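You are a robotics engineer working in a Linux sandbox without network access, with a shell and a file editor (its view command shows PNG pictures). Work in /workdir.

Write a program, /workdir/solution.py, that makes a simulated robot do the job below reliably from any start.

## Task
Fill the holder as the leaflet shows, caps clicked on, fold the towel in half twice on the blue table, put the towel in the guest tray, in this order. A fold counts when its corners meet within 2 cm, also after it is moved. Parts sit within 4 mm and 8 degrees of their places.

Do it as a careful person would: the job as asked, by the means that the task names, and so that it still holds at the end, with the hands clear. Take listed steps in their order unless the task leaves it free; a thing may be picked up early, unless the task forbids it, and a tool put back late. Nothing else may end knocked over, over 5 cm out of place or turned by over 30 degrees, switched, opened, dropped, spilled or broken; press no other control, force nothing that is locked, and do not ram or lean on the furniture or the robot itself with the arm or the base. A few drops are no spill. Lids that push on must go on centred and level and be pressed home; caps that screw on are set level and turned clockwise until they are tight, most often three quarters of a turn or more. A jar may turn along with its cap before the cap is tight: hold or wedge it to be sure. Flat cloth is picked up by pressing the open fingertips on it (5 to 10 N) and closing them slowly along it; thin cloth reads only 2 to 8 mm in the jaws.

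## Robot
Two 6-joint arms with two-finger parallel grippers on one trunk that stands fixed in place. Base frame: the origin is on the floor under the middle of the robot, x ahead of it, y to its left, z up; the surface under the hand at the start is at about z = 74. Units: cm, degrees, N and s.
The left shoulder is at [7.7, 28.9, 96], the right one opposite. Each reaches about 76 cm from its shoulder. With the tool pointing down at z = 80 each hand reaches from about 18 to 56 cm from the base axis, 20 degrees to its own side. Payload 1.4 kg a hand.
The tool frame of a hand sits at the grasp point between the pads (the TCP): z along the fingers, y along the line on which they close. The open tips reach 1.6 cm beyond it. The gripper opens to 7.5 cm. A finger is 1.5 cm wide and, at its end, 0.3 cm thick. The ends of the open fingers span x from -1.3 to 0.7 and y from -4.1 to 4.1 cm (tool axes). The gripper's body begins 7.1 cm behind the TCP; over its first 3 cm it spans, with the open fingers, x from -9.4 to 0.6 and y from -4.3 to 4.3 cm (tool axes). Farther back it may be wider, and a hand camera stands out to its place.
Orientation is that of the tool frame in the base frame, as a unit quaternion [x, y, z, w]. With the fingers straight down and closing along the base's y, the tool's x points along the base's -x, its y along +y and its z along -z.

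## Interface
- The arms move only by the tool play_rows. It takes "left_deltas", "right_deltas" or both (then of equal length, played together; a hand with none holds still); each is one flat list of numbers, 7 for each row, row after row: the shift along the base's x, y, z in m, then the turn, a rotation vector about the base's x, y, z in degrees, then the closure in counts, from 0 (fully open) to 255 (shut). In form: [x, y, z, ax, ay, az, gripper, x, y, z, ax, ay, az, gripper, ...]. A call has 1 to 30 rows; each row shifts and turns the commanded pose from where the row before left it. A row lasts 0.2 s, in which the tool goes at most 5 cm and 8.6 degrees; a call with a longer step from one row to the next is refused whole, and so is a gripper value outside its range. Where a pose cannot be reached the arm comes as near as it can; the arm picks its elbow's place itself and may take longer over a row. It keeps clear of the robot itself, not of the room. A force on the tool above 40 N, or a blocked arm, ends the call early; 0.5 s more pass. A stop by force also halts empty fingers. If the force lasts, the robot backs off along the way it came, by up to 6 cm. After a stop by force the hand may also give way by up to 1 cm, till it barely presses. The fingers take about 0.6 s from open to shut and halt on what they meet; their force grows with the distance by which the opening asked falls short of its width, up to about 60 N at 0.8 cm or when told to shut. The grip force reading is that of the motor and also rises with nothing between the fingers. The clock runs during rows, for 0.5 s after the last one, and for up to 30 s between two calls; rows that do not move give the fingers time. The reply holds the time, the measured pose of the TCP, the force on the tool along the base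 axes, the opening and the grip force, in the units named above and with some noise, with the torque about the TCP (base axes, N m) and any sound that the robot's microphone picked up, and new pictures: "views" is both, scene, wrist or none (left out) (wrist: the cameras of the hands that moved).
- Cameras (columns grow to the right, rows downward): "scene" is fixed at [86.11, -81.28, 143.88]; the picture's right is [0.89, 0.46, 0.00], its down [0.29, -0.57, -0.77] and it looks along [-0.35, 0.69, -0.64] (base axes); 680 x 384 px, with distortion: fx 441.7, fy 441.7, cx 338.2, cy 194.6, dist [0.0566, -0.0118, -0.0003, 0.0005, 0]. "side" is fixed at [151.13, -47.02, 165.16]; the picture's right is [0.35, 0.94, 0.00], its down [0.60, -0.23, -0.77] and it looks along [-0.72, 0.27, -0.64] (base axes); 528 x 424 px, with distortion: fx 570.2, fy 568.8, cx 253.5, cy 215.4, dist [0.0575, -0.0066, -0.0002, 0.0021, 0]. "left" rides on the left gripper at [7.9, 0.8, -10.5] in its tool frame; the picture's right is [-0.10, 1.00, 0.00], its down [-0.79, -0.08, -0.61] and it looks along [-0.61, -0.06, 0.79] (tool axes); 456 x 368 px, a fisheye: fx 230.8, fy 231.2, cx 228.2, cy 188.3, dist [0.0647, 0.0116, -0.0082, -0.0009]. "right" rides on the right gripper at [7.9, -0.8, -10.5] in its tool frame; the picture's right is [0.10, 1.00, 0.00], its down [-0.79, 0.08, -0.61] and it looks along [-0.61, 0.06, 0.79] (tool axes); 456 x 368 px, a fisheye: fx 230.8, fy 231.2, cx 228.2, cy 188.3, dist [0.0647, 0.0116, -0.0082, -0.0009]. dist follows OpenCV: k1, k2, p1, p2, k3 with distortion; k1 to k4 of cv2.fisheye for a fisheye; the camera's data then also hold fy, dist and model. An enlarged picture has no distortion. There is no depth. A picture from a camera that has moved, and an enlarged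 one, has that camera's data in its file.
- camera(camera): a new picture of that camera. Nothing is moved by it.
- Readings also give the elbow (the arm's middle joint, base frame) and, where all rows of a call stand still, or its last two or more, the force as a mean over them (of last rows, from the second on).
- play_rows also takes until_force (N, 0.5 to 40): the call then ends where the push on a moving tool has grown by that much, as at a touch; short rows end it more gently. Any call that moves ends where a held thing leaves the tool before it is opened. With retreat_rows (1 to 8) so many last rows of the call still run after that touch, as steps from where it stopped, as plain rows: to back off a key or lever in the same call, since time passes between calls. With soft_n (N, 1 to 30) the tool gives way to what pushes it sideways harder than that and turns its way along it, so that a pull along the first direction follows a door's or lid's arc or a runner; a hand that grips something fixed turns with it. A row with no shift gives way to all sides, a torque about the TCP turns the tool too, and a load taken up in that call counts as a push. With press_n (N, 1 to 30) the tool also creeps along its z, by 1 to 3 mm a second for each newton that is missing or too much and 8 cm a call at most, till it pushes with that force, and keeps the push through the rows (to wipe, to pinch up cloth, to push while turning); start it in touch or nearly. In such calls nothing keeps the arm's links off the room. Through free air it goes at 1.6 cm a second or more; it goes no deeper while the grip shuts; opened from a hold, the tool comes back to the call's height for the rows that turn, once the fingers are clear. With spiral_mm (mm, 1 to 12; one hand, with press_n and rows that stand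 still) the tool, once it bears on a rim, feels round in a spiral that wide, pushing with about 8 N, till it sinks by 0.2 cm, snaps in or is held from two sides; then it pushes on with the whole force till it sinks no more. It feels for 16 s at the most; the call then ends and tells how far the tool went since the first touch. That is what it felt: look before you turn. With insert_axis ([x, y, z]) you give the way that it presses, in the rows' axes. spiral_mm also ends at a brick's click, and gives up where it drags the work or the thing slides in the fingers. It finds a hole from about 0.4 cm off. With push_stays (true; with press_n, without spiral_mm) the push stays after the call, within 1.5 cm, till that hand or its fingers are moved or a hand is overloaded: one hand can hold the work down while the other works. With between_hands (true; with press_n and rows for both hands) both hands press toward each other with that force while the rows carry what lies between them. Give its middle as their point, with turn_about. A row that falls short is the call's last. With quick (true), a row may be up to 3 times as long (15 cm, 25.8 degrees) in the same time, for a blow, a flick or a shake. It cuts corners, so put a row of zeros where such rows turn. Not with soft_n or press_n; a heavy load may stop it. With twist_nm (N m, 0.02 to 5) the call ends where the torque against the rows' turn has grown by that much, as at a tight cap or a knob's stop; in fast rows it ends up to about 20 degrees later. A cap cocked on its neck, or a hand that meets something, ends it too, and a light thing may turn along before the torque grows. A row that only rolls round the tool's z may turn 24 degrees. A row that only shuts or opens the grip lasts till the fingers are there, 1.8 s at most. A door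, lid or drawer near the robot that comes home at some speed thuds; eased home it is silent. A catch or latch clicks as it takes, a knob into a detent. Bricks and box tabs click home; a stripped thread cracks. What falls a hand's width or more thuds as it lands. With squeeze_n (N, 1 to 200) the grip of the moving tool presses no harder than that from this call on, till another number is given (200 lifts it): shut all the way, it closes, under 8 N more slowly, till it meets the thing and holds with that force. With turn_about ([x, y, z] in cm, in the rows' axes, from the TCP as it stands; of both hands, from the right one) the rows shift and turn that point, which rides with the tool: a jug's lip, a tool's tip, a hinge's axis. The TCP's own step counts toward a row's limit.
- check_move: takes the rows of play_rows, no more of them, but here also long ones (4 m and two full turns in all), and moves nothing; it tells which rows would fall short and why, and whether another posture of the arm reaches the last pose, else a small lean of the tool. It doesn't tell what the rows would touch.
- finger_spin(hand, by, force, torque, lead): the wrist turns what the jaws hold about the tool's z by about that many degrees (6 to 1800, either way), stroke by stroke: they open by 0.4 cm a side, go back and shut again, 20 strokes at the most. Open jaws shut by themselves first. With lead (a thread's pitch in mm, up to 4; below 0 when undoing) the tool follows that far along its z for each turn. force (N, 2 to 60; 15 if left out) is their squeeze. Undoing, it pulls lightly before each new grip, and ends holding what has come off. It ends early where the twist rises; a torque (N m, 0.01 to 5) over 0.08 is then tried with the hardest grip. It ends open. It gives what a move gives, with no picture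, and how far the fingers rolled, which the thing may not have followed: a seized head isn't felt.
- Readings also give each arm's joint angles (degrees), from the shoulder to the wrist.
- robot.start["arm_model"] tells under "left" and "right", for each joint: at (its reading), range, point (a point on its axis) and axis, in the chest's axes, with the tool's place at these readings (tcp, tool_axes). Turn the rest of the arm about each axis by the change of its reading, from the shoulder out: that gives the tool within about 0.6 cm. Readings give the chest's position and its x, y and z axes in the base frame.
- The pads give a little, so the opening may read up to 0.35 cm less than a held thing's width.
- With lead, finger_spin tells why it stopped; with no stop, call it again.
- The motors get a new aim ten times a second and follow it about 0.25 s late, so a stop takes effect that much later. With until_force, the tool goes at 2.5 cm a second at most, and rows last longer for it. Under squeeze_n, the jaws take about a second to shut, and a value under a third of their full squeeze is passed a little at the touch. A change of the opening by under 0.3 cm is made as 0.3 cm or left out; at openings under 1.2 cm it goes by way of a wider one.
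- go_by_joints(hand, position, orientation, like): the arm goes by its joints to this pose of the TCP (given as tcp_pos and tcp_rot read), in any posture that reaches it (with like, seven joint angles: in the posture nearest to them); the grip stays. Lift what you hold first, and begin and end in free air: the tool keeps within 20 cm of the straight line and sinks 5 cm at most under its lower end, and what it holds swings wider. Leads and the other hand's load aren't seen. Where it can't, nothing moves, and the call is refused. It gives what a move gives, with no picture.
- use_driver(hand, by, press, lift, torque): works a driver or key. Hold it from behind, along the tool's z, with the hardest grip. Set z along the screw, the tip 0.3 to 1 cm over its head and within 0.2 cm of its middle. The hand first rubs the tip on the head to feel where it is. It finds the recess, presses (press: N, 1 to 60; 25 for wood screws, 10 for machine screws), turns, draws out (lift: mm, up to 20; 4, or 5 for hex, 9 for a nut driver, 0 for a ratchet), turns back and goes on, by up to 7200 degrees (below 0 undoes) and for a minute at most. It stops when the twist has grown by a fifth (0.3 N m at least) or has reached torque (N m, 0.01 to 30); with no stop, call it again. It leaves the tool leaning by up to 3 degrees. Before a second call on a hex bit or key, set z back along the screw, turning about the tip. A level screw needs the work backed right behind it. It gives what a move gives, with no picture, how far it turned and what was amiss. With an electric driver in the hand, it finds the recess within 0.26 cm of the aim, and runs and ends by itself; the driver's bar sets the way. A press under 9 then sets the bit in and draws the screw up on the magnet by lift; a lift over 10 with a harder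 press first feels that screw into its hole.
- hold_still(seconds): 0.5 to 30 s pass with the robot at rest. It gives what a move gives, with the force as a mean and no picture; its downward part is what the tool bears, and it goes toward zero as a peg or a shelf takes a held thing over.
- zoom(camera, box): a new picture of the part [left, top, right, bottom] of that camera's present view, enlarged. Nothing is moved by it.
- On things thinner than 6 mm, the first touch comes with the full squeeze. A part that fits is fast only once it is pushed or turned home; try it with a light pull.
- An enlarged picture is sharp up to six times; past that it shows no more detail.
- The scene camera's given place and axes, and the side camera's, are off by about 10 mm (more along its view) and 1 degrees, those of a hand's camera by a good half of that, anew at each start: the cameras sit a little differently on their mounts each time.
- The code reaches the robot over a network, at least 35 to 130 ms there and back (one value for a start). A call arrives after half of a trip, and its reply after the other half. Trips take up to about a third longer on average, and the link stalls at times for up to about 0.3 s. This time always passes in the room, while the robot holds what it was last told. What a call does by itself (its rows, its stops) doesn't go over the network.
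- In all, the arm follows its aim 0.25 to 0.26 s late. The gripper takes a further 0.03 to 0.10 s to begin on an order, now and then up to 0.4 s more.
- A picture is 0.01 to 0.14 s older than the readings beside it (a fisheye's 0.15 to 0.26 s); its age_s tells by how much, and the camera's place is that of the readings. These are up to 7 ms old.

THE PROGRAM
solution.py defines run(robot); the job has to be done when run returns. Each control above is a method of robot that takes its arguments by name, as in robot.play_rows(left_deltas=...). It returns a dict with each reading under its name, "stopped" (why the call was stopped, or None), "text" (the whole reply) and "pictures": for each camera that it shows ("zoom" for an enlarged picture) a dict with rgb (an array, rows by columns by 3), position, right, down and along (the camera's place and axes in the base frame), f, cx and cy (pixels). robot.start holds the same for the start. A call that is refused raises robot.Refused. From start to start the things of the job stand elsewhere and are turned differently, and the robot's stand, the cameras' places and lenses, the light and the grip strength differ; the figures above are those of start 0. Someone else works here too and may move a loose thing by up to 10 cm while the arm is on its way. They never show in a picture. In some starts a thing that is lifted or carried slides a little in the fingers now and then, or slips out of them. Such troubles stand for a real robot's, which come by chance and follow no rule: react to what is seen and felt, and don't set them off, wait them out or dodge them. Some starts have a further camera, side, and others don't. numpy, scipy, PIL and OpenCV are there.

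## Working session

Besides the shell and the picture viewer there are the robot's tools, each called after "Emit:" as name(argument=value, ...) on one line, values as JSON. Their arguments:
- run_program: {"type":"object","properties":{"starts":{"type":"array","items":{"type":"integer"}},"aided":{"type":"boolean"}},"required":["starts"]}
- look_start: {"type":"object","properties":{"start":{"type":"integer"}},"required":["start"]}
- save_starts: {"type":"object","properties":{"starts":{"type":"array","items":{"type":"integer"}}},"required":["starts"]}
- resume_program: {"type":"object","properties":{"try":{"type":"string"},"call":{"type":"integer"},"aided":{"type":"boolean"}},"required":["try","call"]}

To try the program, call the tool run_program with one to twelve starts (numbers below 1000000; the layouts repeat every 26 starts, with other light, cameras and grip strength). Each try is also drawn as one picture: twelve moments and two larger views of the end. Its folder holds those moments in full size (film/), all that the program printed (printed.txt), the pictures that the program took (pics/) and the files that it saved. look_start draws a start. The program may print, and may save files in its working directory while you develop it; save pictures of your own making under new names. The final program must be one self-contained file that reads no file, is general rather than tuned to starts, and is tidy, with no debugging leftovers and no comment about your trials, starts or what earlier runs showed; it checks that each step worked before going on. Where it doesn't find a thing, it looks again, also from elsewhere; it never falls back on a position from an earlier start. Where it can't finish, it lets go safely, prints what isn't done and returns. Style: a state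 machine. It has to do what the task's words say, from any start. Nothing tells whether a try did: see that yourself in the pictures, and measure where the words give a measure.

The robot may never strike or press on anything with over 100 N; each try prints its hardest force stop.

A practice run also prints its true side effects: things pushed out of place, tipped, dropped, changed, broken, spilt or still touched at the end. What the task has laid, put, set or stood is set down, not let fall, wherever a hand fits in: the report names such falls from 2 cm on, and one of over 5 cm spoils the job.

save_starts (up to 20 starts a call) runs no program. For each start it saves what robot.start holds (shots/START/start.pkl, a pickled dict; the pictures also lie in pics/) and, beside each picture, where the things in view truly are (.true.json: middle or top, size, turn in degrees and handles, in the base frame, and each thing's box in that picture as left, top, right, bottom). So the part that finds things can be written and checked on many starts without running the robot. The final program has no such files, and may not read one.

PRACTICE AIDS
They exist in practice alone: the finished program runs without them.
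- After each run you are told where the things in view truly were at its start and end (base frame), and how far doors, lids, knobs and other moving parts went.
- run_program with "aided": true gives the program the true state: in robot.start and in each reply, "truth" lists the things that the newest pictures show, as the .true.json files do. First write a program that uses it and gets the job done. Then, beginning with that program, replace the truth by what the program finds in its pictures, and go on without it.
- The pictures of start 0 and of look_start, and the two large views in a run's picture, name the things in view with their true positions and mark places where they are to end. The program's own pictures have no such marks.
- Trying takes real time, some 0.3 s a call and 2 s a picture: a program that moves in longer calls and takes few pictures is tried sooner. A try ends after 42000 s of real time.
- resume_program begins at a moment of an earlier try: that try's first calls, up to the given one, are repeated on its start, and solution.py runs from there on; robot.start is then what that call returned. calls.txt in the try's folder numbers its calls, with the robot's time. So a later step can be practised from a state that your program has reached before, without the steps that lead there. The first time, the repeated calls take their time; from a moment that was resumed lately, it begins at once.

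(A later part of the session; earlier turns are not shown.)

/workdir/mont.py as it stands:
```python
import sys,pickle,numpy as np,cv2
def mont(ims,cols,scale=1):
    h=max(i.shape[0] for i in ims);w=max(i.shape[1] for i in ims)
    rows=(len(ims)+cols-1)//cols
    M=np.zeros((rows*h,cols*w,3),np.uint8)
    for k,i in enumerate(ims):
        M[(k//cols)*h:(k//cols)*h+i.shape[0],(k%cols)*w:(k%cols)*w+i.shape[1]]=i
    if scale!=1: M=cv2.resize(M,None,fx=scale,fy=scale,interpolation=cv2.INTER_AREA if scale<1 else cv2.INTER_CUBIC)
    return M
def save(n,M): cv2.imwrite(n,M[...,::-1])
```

View /workdir/v/scene0.png

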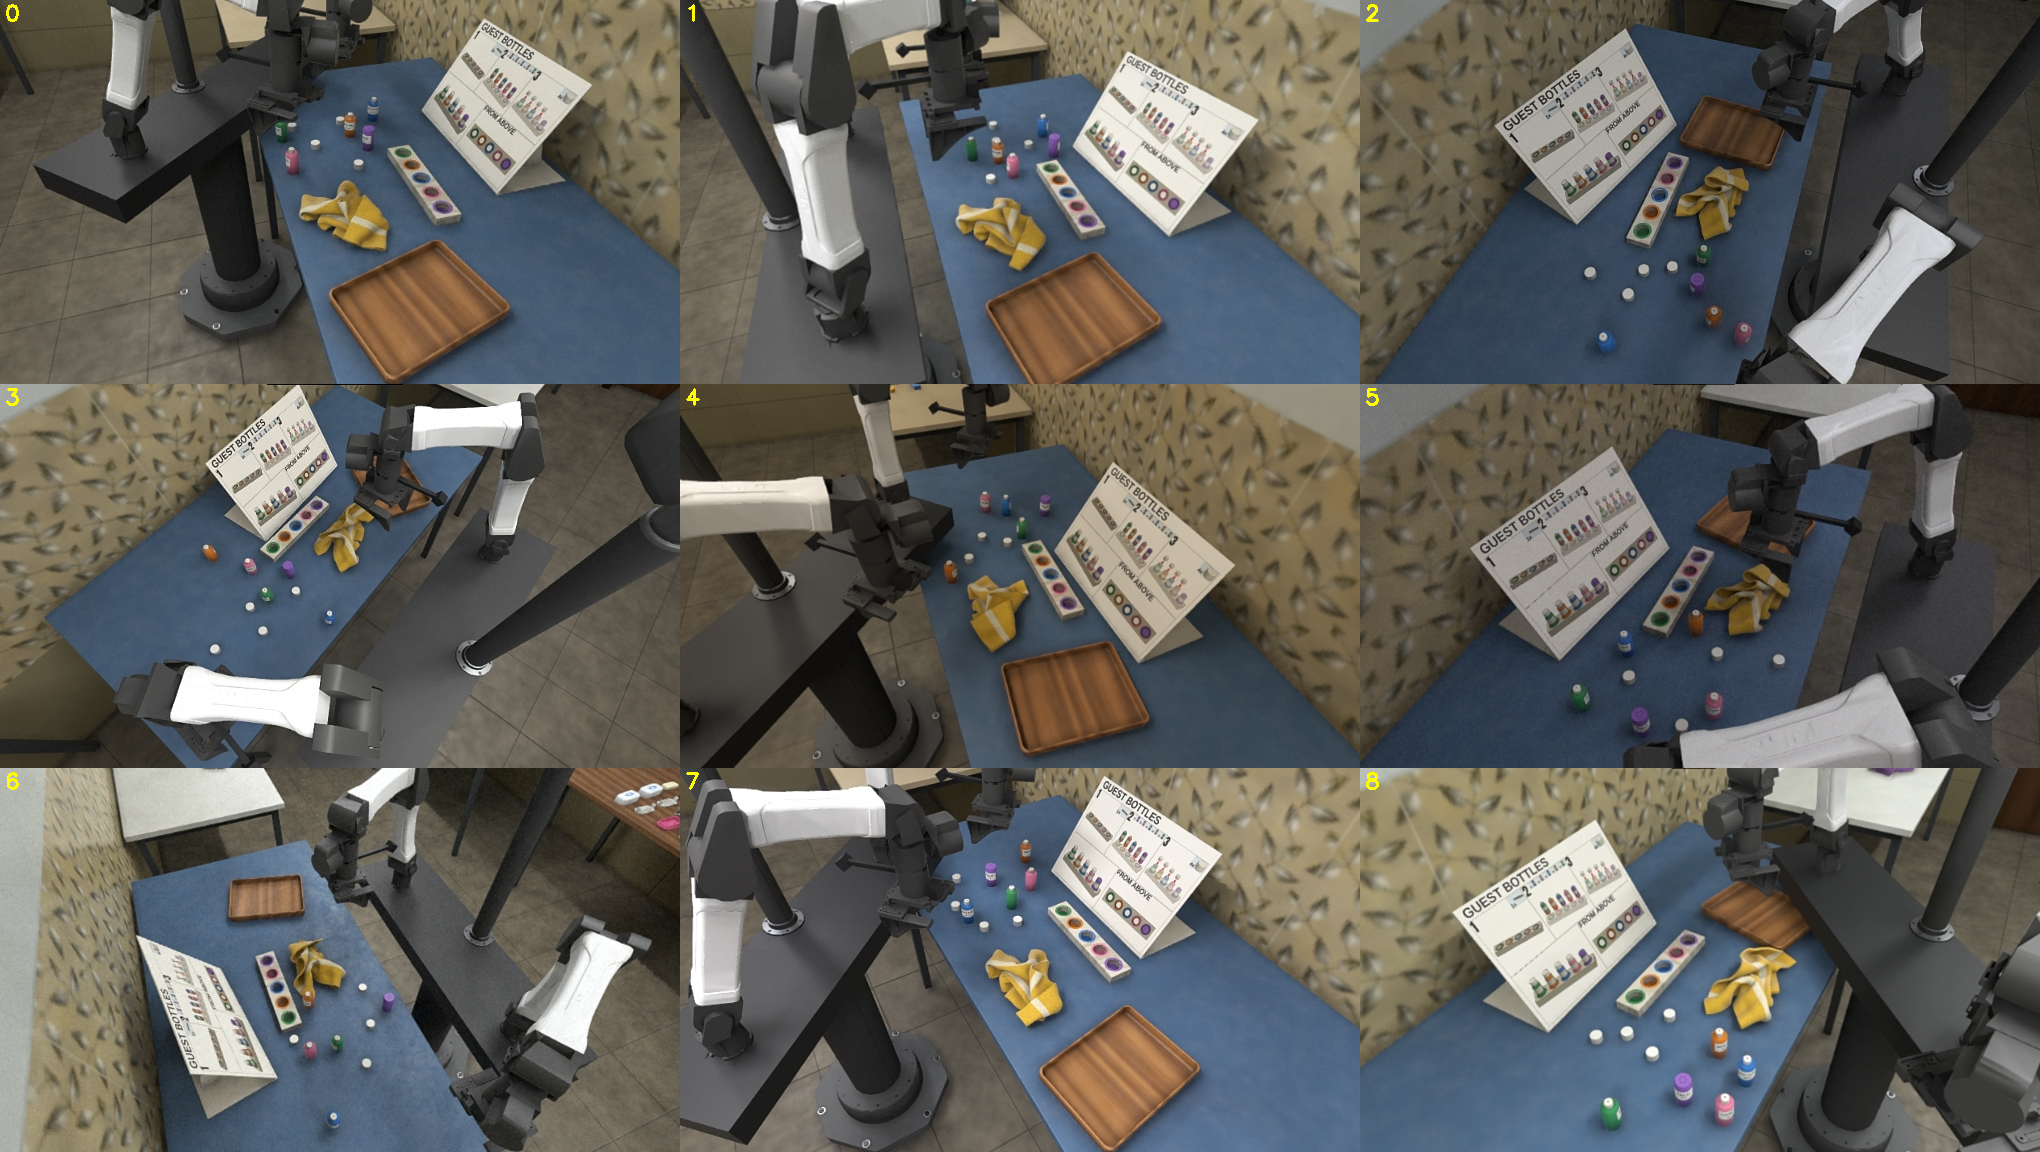

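View /workdir/v/scene1.png

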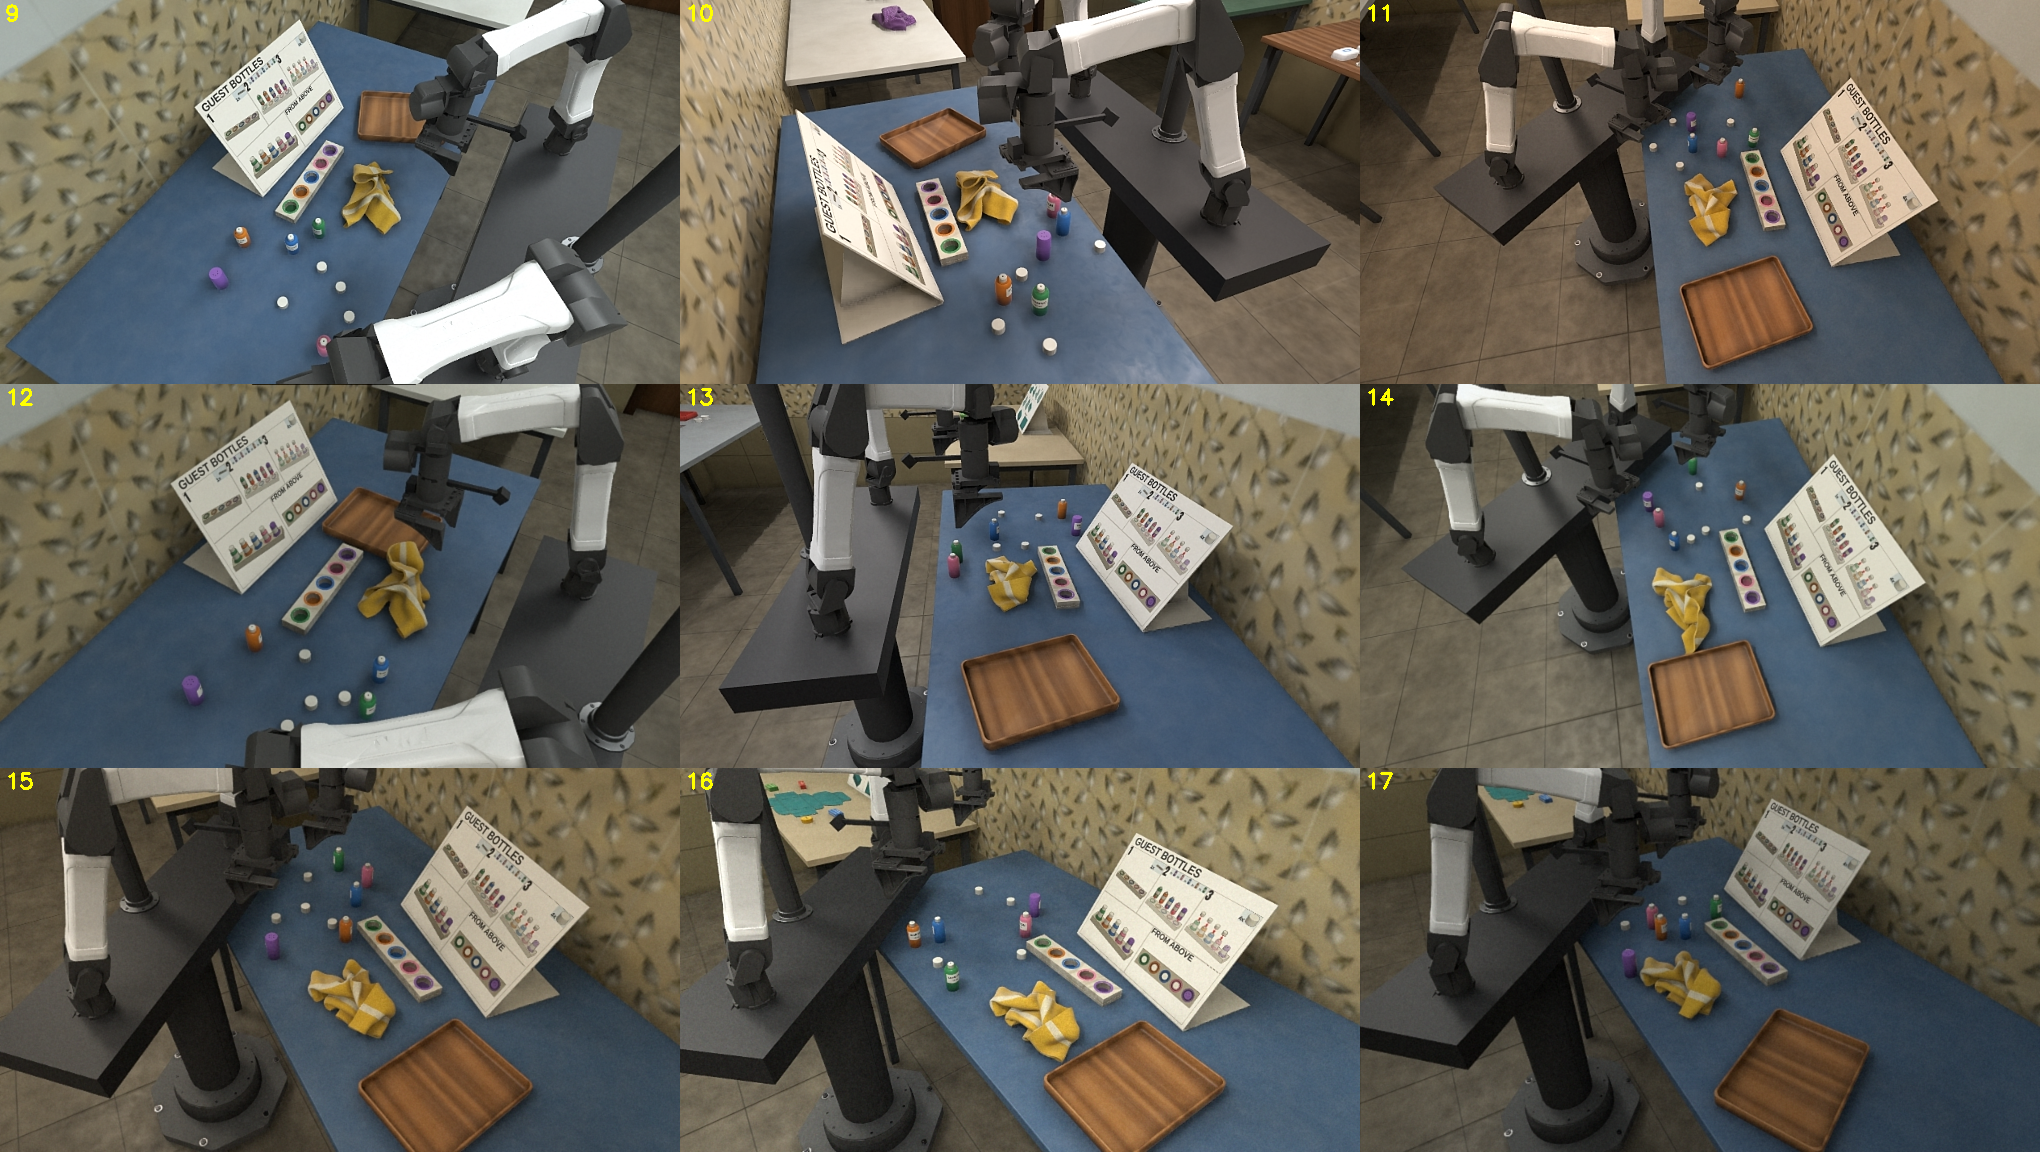

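View /workdir/v/scene2.png

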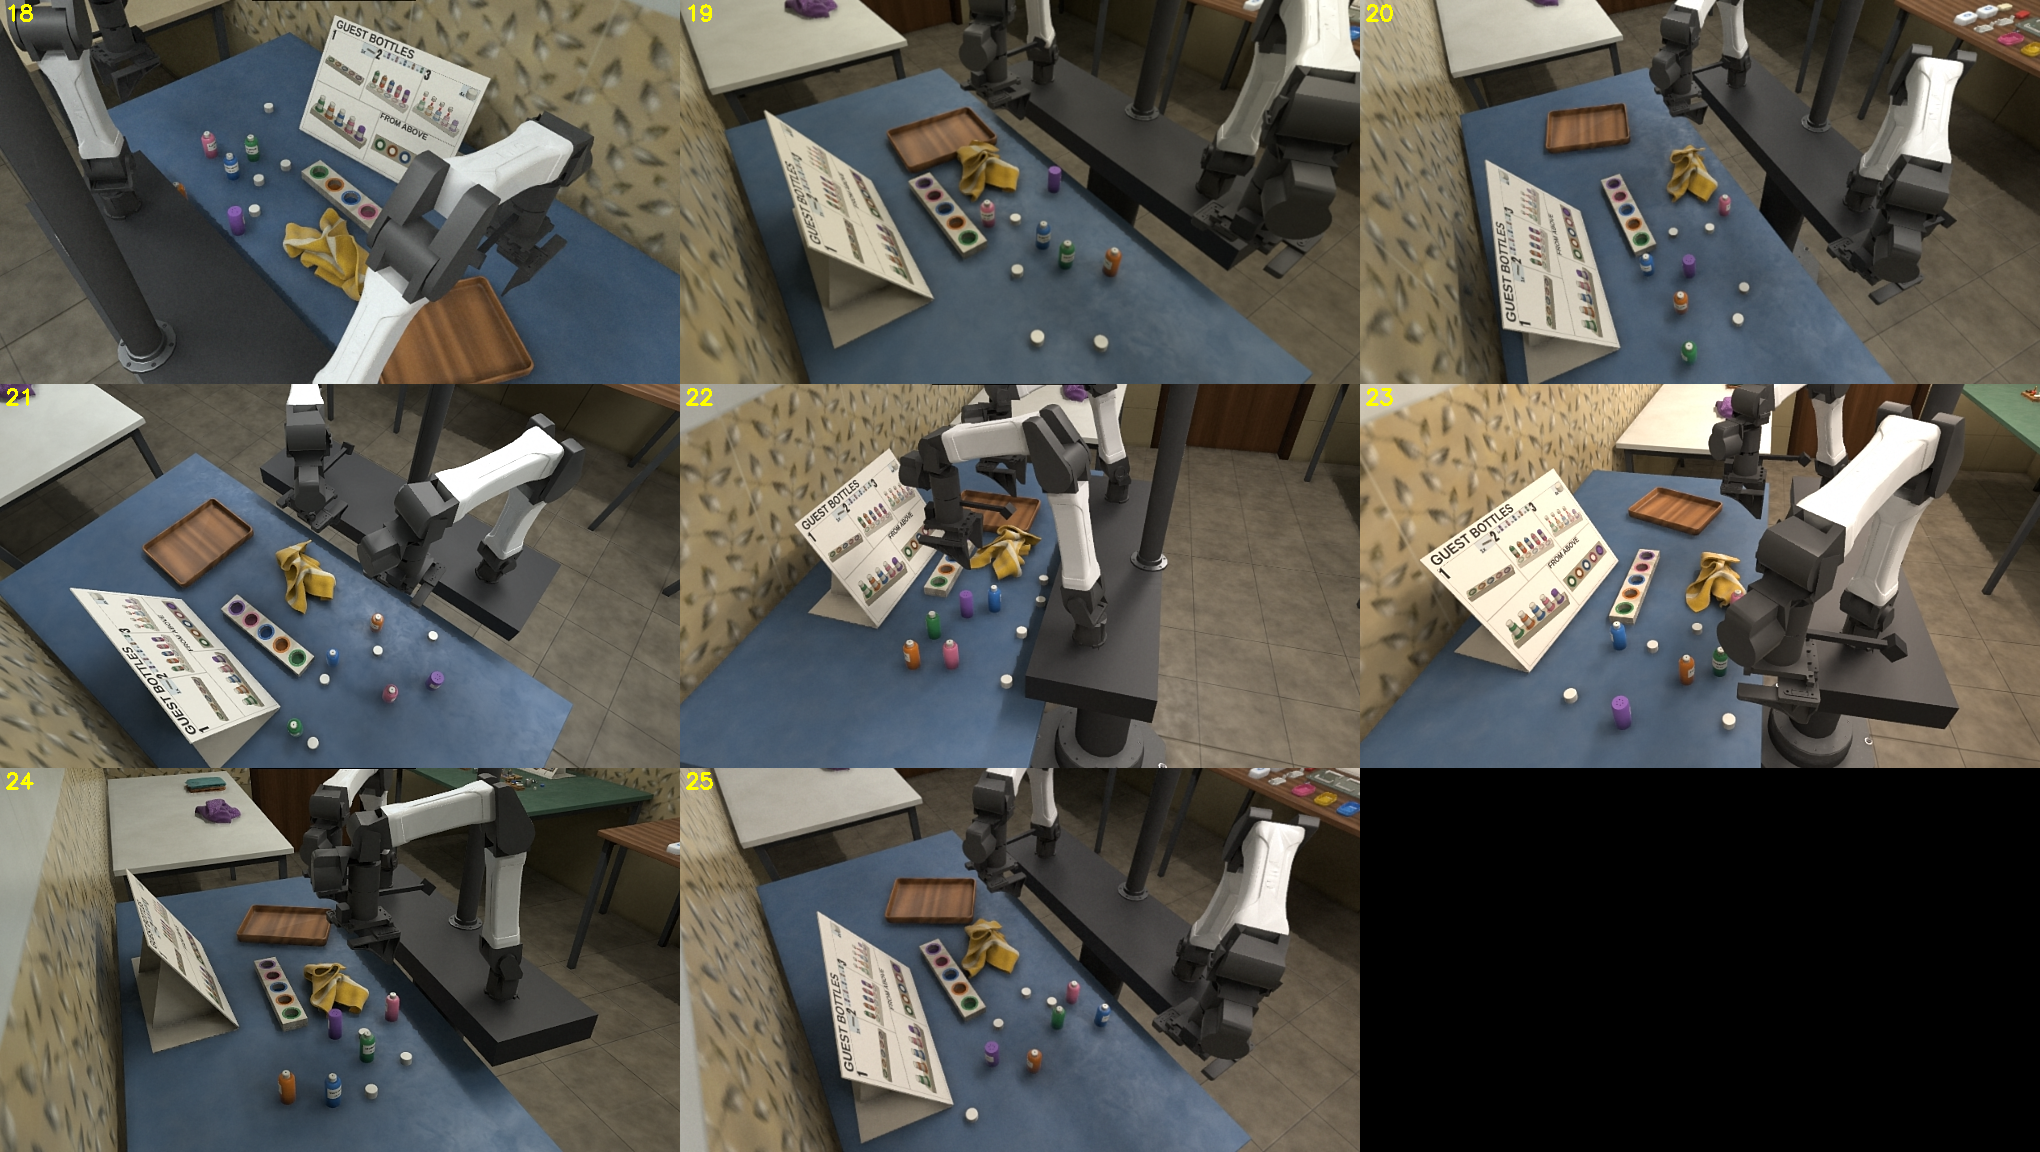

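```bash
cd /workdir; cat > solution.py <<'E'
import numpy as np, pickle
def run(robot):
    print(robot.start.get('truth'))
    print([a for a in dir(robot)])
    for box in ([420,15,600,195],[455,15,545,105],[500,60,600,150],[420,70,510,160],[455,110,545,200],[270,90,390,180],[290,170,400,260],[380,135,470,235]):
        r=robot.zoom(camera='scene',box=box)
        p=r['pictures']['zoom']
        print({k:(v if k!='rgb' else v.shape) for k,v in p.items()}, r['time_s'] if 'time_s' in r else None)
    for box in ([140,0,330,130],[160,140,370,300]):
        r=robot.zoom(camera='left',box=box)
        p=r['pictures']['zoom']
        print({k:(v if k!='rgb' else v.shape) for k,v in p.items()})
    print(r['text'])
    print(r.keys())
E
```

```text
(no output)
```

Emit:
run_program(starts=[0], aided=true)

```text
start 0: the program ran to its end; ended at 1 s after 10 calls; force stops 0; side effects: none; picture: runs/003_start0/film.png
truly, at the start (base frame, cm): mini shampoo bottle middle [22.2, 4.5, 77.6], turned -44.0 degrees; mini hair oil bottle middle [37.7, 16.0, 77.6], turned 0.0 degrees; mini body wash bottle middle [39.8, 27.1, 77.6], turned 13.0 degrees; mini lotion bottle middle [32.6, -6.4, 77.6], turned -63.0 degrees; talc shaker middle [45.0, 12.4, 77.3], turned -27.0 degrees; bottle cap middle [21.5, 10.8, 74.8], turned -145.0 degrees; bottle cap middle [32.0, 6.0, 74.8], turned -31.0 degrees; bottle cap middle [32.2, 20.5, 74.8], turned -26.0 degrees; bottle cap middle [46.5, 3.4, 74.8], turned 89.0 degrees; towel middle [53.1, -16.4, 76.1], its own corners [[44.6, -13.7, 74.3], [55.3, -21.4, 74.3], [56.1, -24.1, 77.1], [46.2, -5.3, 74.3]], 24% lying open; blue table top [64.3, 4.9, 74.0], turned -45.0 degrees; tray top [75.0, -30.8, 74.5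], turned -31.0 degrees; bottle holder middle [63.3, 3.9, 75.2], turned -45.0 degrees
truly, at the end (base frame, cm): mini shampoo bottle middle [22.2, 4.5, 77.6], turned -44.0 degrees; mini hair oil bottle middle [37.7, 16.0, 77.6], turned 0.0 degrees; mini body wash bottle middle [39.8, 27.1, 77.6], turned 13.0 degrees; mini lotion bottle middle [32.6, -6.4, 77.6], turned -63.0 degrees; talc shaker middle [45.0, 12.4, 77.3], turned -27.0 degrees; bottle cap middle [21.5, 10.8, 74.8], turned -145.0 degrees; bottle cap middle [32.0, 6.0, 74.8], turned -31.0 degrees; bottle cap middle [32.2, 20.5, 74.8], turned -26.0 degrees; bottle cap middle [46.5, 3.4, 74.8], turned 89.0 degrees; towel middle [53.1, -16.4, 76.1], its own corners [[44.6, -13.7, 74.3], [55.3, -21.4, 74.3], [56.1, -24.1, 77.1], [46.2, -5.3, 74.3]], 24% lying open; blue table top [64.3, 4.9, 74.0], turned -45.0 degrees; tray top [75.0, -30.8, 74.5], turned -31.0 degrees; bottle holder middle [63.3, 3.9, 75.2], turned -45.0 degrees
'rgb': (385, 680, 3)} None
{'position': array([ 86.11, -81.28, 143.88]), 'right': array([0.8899, 0.4562, 0.    ]), 'down': array([ 0.29  , -0.5658, -0.7718]), 'along': array([-0.3521,  0.6869, -0.6358]), 'f': 1910.6, 'cx': -350.2, 'cy': 766.9, 'age_s': 0.071, 'rgb': (385, 680, 3)} None
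{'position': array([ 86.11, -81.28, 143.88]), 'right': array([0.8899, 0.4562, 0.    ]), 'down': array([ 0.29  , -0.5658, -0.7718]), 'along': array([-0.3521,  0.6869, -0.6358]), 'f': 1905.4, 'cx': -558.6, 'cy': 573.2, 'age_s': 0.075, 'rgb': (385, 680, 3)} None
{'position': array([ 86.11, -81.28, 143.88]), 'right': array([0.8899, 0.4562, 0.    ]), 'down': array([ 0.29  , -0.5658, -0.7718]), 'along': array([-0.3521,  0.6869, -0.6358]), 'f': 1900.2, 'cx': -201.2, 'cy': 532.4, 'age_s': 0.089, 'rgb': (385, 680, 3)} None
{'position': array([ 86.11, -81.28, 143.88]), 'right': array([0.8899, 0.4562, 0.    ]), 'down': array([ 0.29  , -0.5658, -0.7718]), 'along': array([-0.3521,  0.6869, -0.6358]), 'f': 1900.2, 'cx': -349.2, 'cy': 361.6, 'age_s': 0.082, 'rgb': (385, 680, 3)} None
{'position': array([ 86.11, -81.28, 143.88]), 'right': array([0.8899, 0.4562, 0.    ]), 'down': array([ 0.29  , -0.5658, -0.7718]), 'along': array([-0.3521,  0.6869, -0.6358]), 'f': 1896.9, 'cx': 375.1, 'cy': 447.6, 'age_s': 0.076, 'rgb': (385, 680, 3)} None
{'position': array([ 86.11, -81.28, 143.88]), 'right': array([0.8899, 0.4562, 0.    ]), 'down': array([ 0.29  , -0.5658, -0.7718]), 'along': array([-0.3521,  0.6869, -0.6358]), 'f': 1891.8, 'cx': 311.0, 'cy': 105.2, 'age_s': 0.11, 'rgb': (385, 680, 3)} None
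{'position': array([ 86.11, -81.28, 143.88]), 'right': array([0.8899, 0.4562, 0.    ]), 'down': array([ 0.29  , -0.5658, -0.7718]), 'along': array([-0.3521,  0.6869, -0.6358]), 'f': 1701.7, 'cx': 7.0, 'cy': 229.2, 'age_s': 0.103, 'rgb': (385, 680, 3)} None
{'position': array([ 23.91,  11.02, 106.77]), 'right': array([ 0.0961,  0.9954, -0.003 ]), 'down': array([ 0.79  , -0.0744,  0.6085]), 'along': array([ 0.6054, -0.0609, -0.7935]), 'f': 427.8, 'cx': 209.4, 'cy': 510.1, 'age_s': 0.189, 'rgb': (456, 456, 3)}
{'position': array([ 23.91,  11.02, 106.77]), 'right': array([ 0.0961,  0.9954, -0.003 ]), 'down': array([ 0.79  , -0.0744,  0.6085]), 'along': array([ 0.6054, -0.0609, -0.7935]), 'f': 430.6, 'cx': 139.0, 'cy': 154.0, 'age_s': 0.192, 'rgb': (456, 456, 3)}
1.87 times; it has an f, cx and cy of its own
dict_keys(['stopped', 'text', '1.87 times; it has an f, cx and cy of its own', 'truth', 'pictures'])
```

```bash
cd /workdir; ls -R runs/003_start0 | head -70; cat runs/003_start0/calls.txt; head -c 3000 runs/003_start0/printed.txt; python3 -c "
from mont import *
import glob
f=sorted(glob.glob('runs/003_start0/pics/*zoom*.png'));print(f)
ims=[cv2.imread(x)[...,::-1] for x in f]
save('v/a.png',mont(ims[:8],3))
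save('v/b.png',mont(ims[8:],3))
"
```

```text
runs/003_start0:
calls.txt
film
film.png
pics
printed.txt
solution.py

runs/003_start0/film:
00_0s.png
01_0s.png
02_0s.png
03_0s.png
04_0s.png
05_0s.png
06_1s.png
07_1s.png
08_1s.png
09_1s.png
10_1s.png
11_1s.png

runs/003_start0/pics:
000_left.json
000_left.png
000_right.json
000_right.png
000_scene.json
000_scene.png
000_side.json
000_side.png
001_zoom.json
001_zoom.png
002_zoom.json
002_zoom.png
003_zoom.json
003_zoom.png
004_zoom.json
004_zoom.png
005_zoom.json
005_zoom.png
006_zoom.json
006_zoom.png
007_zoom.json
007_zoom.png
008_zoom.json
008_zoom.png
009_zoom.json
009_zoom.png
010_zoom.json
010_zoom.png
1 0.1 s zoom
2 0.1 s zoom
3 0.2 s zoom
4 0.3 s zoom
5 0.3 s zoom
6 0.4 s zoom
7 0.5 s zoom
8 0.6 s zoom
9 0.6 s zoom
10 0.7 s zoom
[{'name': 'mini shampoo bottle', 'centre': [22.2, 4.5, 77.6], 'size': [3.2, 3.2, 7.2], 'yaw': -44.0, 'tilt': 0, 'foot_top_z': [74.0, 81.2]}, {'name': 'mini hair oil bottle', 'centre': [37.7, 16.0, 77.6], 'size': [3.2, 3.2, 7.2], 'yaw': 0.0, 'tilt': 0, 'foot_top_z': [74.0, 81.2]}, {'name': 'mini body wash bottle', 'centre': [39.8, 27.1, 77.6], 'size': [3.2, 3.2, 7.2], 'yaw': 13.0, 'tilt': 0, 'foot_top_z': [74.0, 81.2]}, {'name': 'mini lotion bottle', 'centre': [32.6, -6.4, 77.6], 'size': [3.2, 3.2, 7.2], 'yaw': -63.0, 'tilt': 0, 'foot_top_z': [74.0, 81.2]}, {'name': 'talc shaker', 'centre': [45.0, 12.4, 77.3], 'size': [3.2, 3.2, 6.6], 'yaw': -27.0, 'tilt': 0, 'foot_top_z': [74.0, 80.6]}, {'name': 'bottle cap', 'centre': [21.5, 10.8, 74.8], 'size': [2.5, 2.5, 1.7], 'yaw': -145.0, 'tilt': 0, 'foot_top_z': [74.0, 75.7]}, {'name': 'bottle cap', 'centre': [32.0, 6.0, 74.8], 'size': [2.5, 2.5, 1.7], 'yaw': -31.0, 'tilt': 0, 'foot_top_z': [74.0, 75.7]}, {'name': 'bottle cap', 'centre': [32.2, 20.5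, 74.8], 'size': [2.5, 2.5, 1.7], 'yaw': -26.0, 'tilt': 0, 'foot_top_z': [74.0, 75.7]}, {'name': 'bottle cap', 'centre': [46.5, 3.4, 74.8], 'size': [2.5, 2.5, 1.7], 'yaw': 89.0, 'tilt': 0, 'foot_top_z': [74.0, 75.7]}, {'name': 'towel', 'centre': [53.1, -16.4, 76.1], 'corners': [[41.0, -14.9, 74.4], [58.6, -23.6, 76.5], [64.4, -20.8, 74.6], [46.2, -5.3, 74.3]], 'top_z': 81.0, 'own_corners': [[44.6, -13.7, 74.3], [55.3, -21.4, 74.3], [56.1, -24.1, 77.1], [46.2, -5.3, 74.3]], 'lies_open': 0.24}, {'name': 'blue table', 'top': [64.3, 4.9, 74.0], 'size': [139.0, 71.0], 'yaw': -45.0}, {'name': 'tray', 'top': [75.0, -30.8, 74.5], 'size': [19.0, 26.0], 'yaw': -31.0}, {'name': 'bottle holder', 'centre': [63.3, 3.9, 75.2], 'size': [28.6, 6.0, 2.4], 'yaw': -45.0, 'tilt': 0, 'foot_top_z': [74.0, 76.4]}]
['Refused', '__class__', '__copy__', '__deepcopy__', '__delattr__', '__dict__', '__dir__', '__doc__', '__eq__', '__firstlineno__', '__format__', '__ge__', '__getattr__', '__getattribute__', '__getstate__', '__gt__', '__hash__', '__init__', '__init_subclass__', '__le__', '__lt__', '__module__', '__ne__', '__new__', '__reduce__', '__reduce_ex__', '__repr__', '__setattr__', '__sizeof__', '__static_attributes__', '__str__', '__subclasshook__', '__weakref__', '_answer', '_n', 'start']
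{'position': array([ 86.11, -81.28, 143.88]), 'right': array([0.8899, 0.4562, 0.    ]), 'down': array([ 0.29  , -0.5658, -0.7718]), 'along': array([-0.3521,  0.6869, -0.6358]), 'f': 954.8, 'cx': -25.3, 'cy': 383.9, 'age_s': 0.068, 'rgb': (385, 680, 3)} None
{'position': array([ 86.11, -81.28, 143.88]), 'right': array([0.8899, 0.4562, 0.    ]), 'down': array([ 0.29  , -0.5658, -0.7718]), 'along': array([-0.3521,  0.6869, -0.6358]), 'f': 1910.6, 'cx': -350.2, 'cy': 766.9, 'age_s': 0.071, 'rgb': (385, 680, 3)} None
{'position': array([ 86.11, -81.28, 143.88]), 'right': array([0.8899, 0.4562, 0.    ]), 'down': array([ 0.29  , -0.5658, -0.7718]), 'along': array([-0.3521,  0.6869, -0.6358]), 'f': 1905.4, '['runs/003_start0/pics/001_zoom.png', 'runs/003_start0/pics/002_zoom.png', 'runs/003_start0/pics/003_zoom.png', 'runs/003_start0/pics/004_zoom.png', 'runs/003_start0/pics/005_zoom.png', 'runs/003_start0/pics/006_zoom.png', 'runs/003_start0/pics/007_zoom.png', 'runs/003_start0/pics/008_zoom.png', 'runs/003_start0/pics/009_zoom.png', 'runs/003_start0/pics/010_zoom.png']
```

View /workdir/v/a.png

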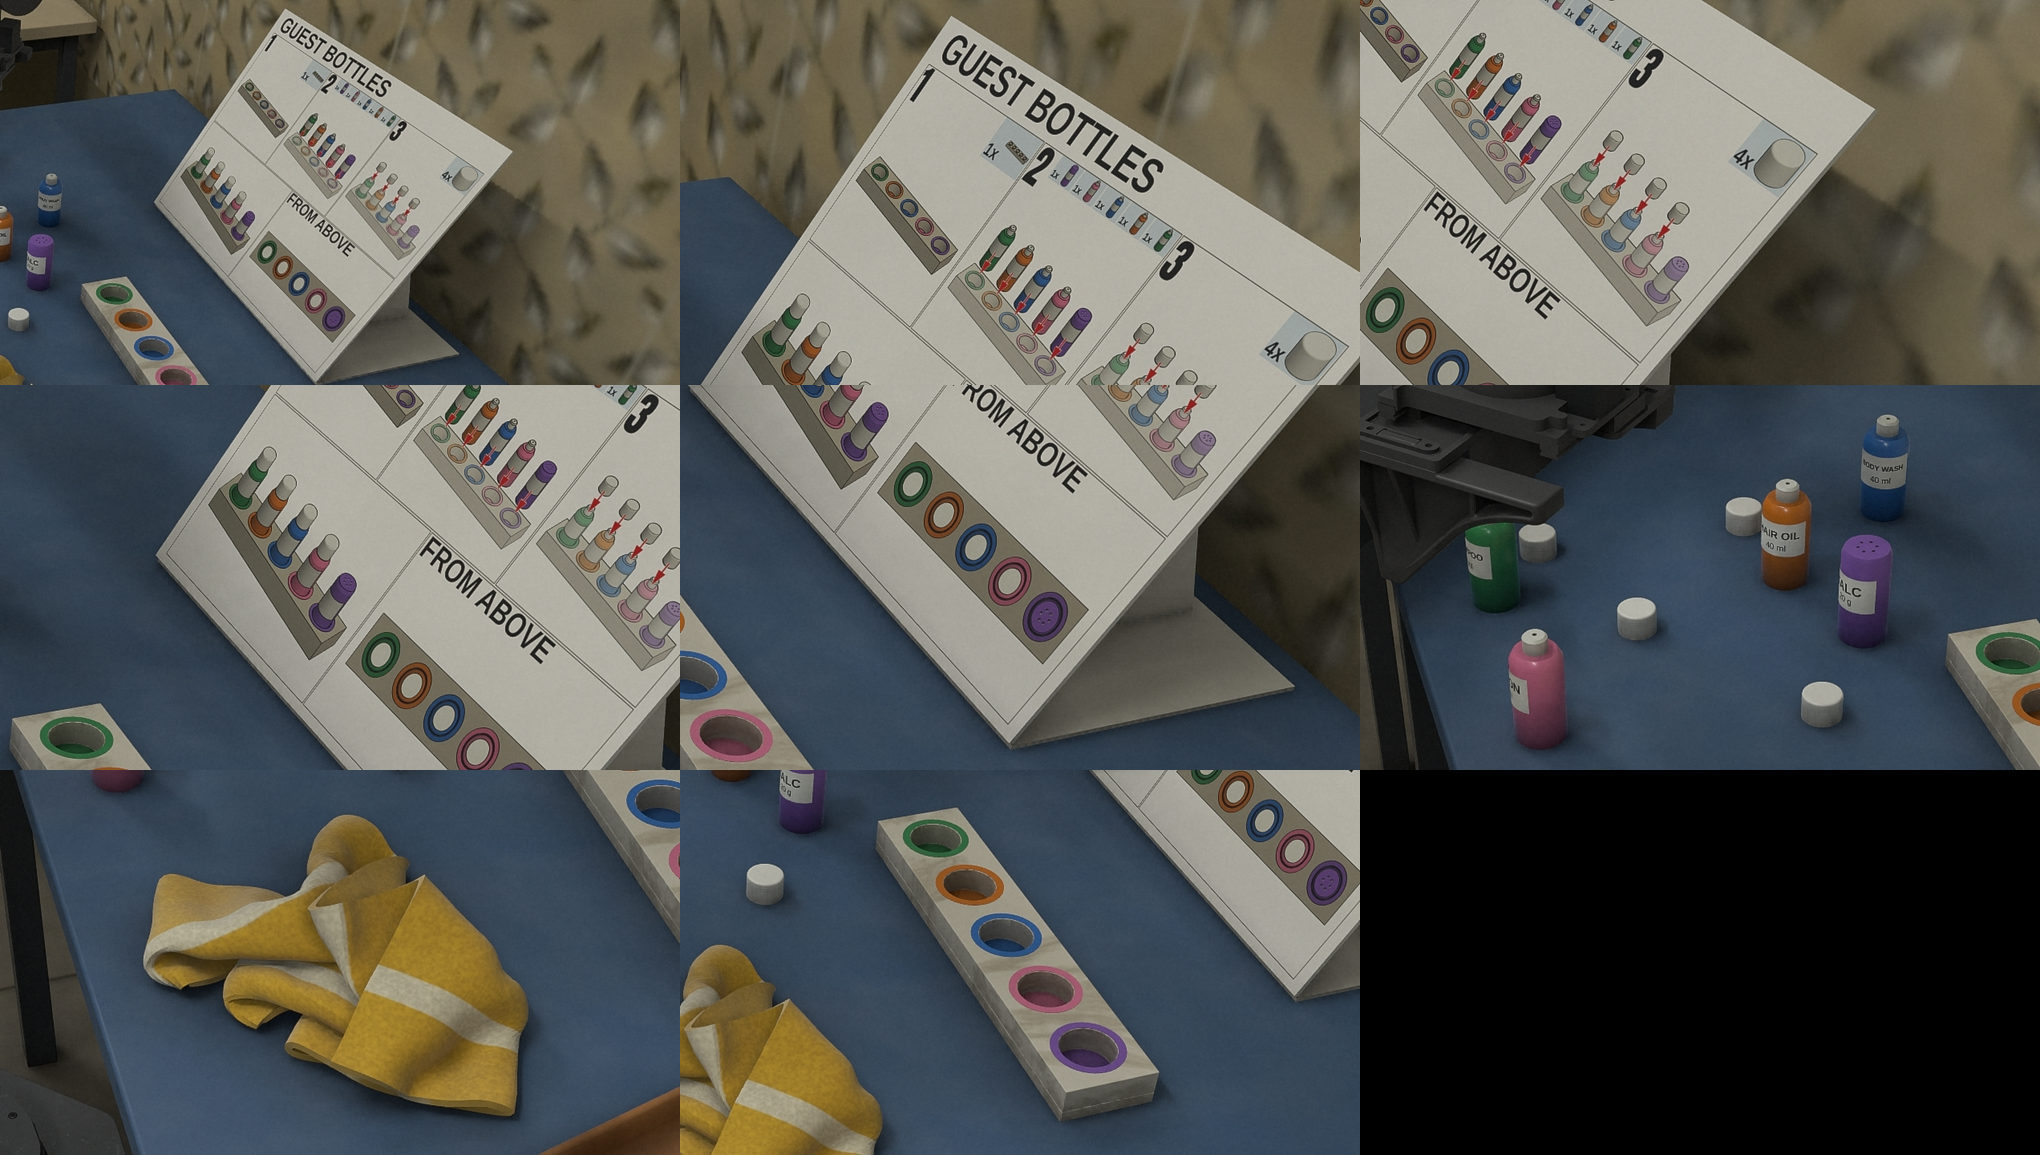

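```bash
cd /workdir; cat > lay.py <<'E'
import json,glob,pickle,numpy as np
def things(s):
    out={}
    caps=[]
    for f in glob.glob(f'shots/{s}/pics/*.true.json'):
        for t in json.load(open(f))['things']:
            if t['name']=='bottle cap':
                if not any(np.allclose(t['centre'],c['centre']) for c in caps): caps.append(t)
            else: out[t['name']]=t
    out['caps']=caps
    return out
def start(s): return pickle.load(open(f'shots/{s}/start.pkl','rb'))
E
python3 -c "
from lay import *
L=np.array([6,30]);R=np.array([6,-30])
names=['mini shampoo bottle','mini hair oil bottle','mini body wash bottle','mini lotion bottle','talc shaker']
alln=set()
for s in range(26):
    T=things(s); d=start(s); alln|=set(T)
    h=T['bottle holder'];a=np.radians(h['yaw']);u=np.array([np.cos(a),np.sin(a)])
    holes=[np.array(h['centre'][:2])+u*5.6*k for k in range(-2,3)]
    f=lambda p:'%2.0f/%2.0f'%(np.linalg.norm(np.array(p[:2])-L),np.linalg.norm(np.array(p[:2])-R))
    print(s,h['yaw'],h['centre'][:2],'holes',*[f(p) for p in holes],'| b',*[f(T[n]['centre']) if n in T else '--' for n in names],'| c',*[f(c['centre']) for c in T['caps']],'| tw',f(T['towel']['centre']),'tray',f(T['tray']['top']), T['leaflet']['centre'][:2] if 'leaflet' in T else '', T['leaflet']['yaw'] if 'leaflet' in T else '')
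print(alln)
for s in range(26):
    d=start(s); print(s,d['left_tcp_pos'],d['right_tcp_pos'],d['chest position'],[ (k,np.round(p['position']).tolist(),p['rgb'].shape[:2],p['f']) for k,p in d['pictures'].items() if k in('scene','side')], d['pictures']['left']['f'],d['pictures']['left']['rgb'].shape)
"
```

```text
0 -45.0 [63.3, 3.9] holes 53/65 58/65 63/67 68/68 74/70 | b 30/38 35/56 34/66 45/36 43/58 | c 25/44 35/44 28/57 48/52 | tw 66/49 tray 92/69  
1 -90.0 [57.5, -2.0] holes 56/65 58/61 61/59 64/56 67/54 | b 34/63 41/64 57/82 45/59 57/74 | c 51/75 42/73 45/82 39/55 | tw 50/39 tray 75/38  
2 -90.0 [57.5, 18.0] holes 52/78 52/74 53/70 54/67 56/63 | b 35/71 32/80 55/99 27/79 35/77 | c 51/89 60/94 48/83 42/77 | tw 41/57 tray 56/44  
3 -90.0 [62.5, -7.0] holes 62/66 65/63 68/61 71/59 74/58 | b 47/66 71/85 32/49 59/72 51/60 | c 40/69 49/72 47/83 45/58 | tw 60/44 tray 84/44  
4 -45.0 [49.1, 39.2] holes 39/85 41/83 44/82 47/80 51/80 | b 36/88 18/60 37/94 32/91 48/102 | c 15/75 20/69 31/82 24/79 | tw 35/62 tray 64/71  
5 -90.0 [57.5, -12.0] holes 60/59 63/57 66/55 70/53 74/52 | b 57/78 54/51 59/67 35/55 44/69 | c 46/48 54/68 39/37 38/62 | tw 57/37 tray 83/44  
6 -90.0 [57.5, -12.0] holes 60/59 63/57 66/55 70/53 74/52 | b 45/60 55/52 50/79 53/64 33/43 | c 57/63 42/39 36/50 38/62 | tw 60/41 tray 93/48  
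7 -45.0 [63.3, 25.1] holes 49/80 53/80 58/79 62/80 66/80 | b 35/72 41/92 25/60 40/82 28/76 | c 31/60 18/72 38/69 19/61 | tw 52/58 tray 81/72 [69.5, 44.5] -45.0
8 -135.0 [53.4, -13.8] holes 66/60 65/55 65/50 65/45 65/40 | b 64/82 45/59 39/62 44/71 51/71 | c 65/67 58/67 57/58 71/72 | tw 44/39 tray 61/18  
9 -90.0 [62.5, 3.0] holes 59/72 60/68 63/65 65/63 68/61 | b 48/66 62/85 50/73 33/78 61/92 | c 34/67 41/69 29/69 45/81 | tw 49/49 tray 75/43  
10 -90.0 [57.5, -2.0] holes 56/65 58/61 61/59 64/56 67/54 | b 39/72 45/71 31/49 35/44 35/58 | c 42/80 40/65 48/78 22/54 | tw 54/46 tray 82/46 [73.8, 1.8] -84.0
11 -45.0 [59.8, 14.5] holes 47/70 51/70 56/70 61/71 66/72 | b 42/73 31/82 30/53 37/61 22/58 | c 16/54 36/47 31/71 27/42 | tw 54/54 tray 85/69  
12 -90.0 [57.5, -12.0] holes 60/59 63/57 66/55 70/53 74/52 | b 33/51 60/69 39/45 31/62 60/82 | c 41/60 38/53 40/66 51/59 | tw 60/36 tray 84/50  
13 -90.0 [57.5, -2.0] holes 56/65 58/61 61/59 64/56 67/54 | b 31/46 62/91 36/64 35/39 64/83 | c 41/81 47/64 38/58 53/85 | tw 51/46 tray 81/40  
14 -45.0 [63.3, 11.0] holes 51/70 55/70 60/70 65/72 71/73 | b 24/73 43/80 42/52 31/50 24/50 | c 42/63 28/70 50/77 42/57 | tw 63/54 tray 88/68  
15 -45.0 [56.2, 11.0] holes 44/65 49/64 54/65 59/66 64/67 | b 29/78 40/57 35/68 37/77 34/39 | c 22/49 19/69 24/57 34/58 | tw 57/50 tray 84/67 [73.4, 21.3] -52.0Traceback (most recent call last):
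  File "<string>", line 8, in <module>
    h=T['bottle holder'];a=np.radians(h['yaw']);u=np.array([np.cos(a),np.sin(a)])
      ~^^^^^^^^^^^^^^^^^
KeyError: 'bottle holder'
```

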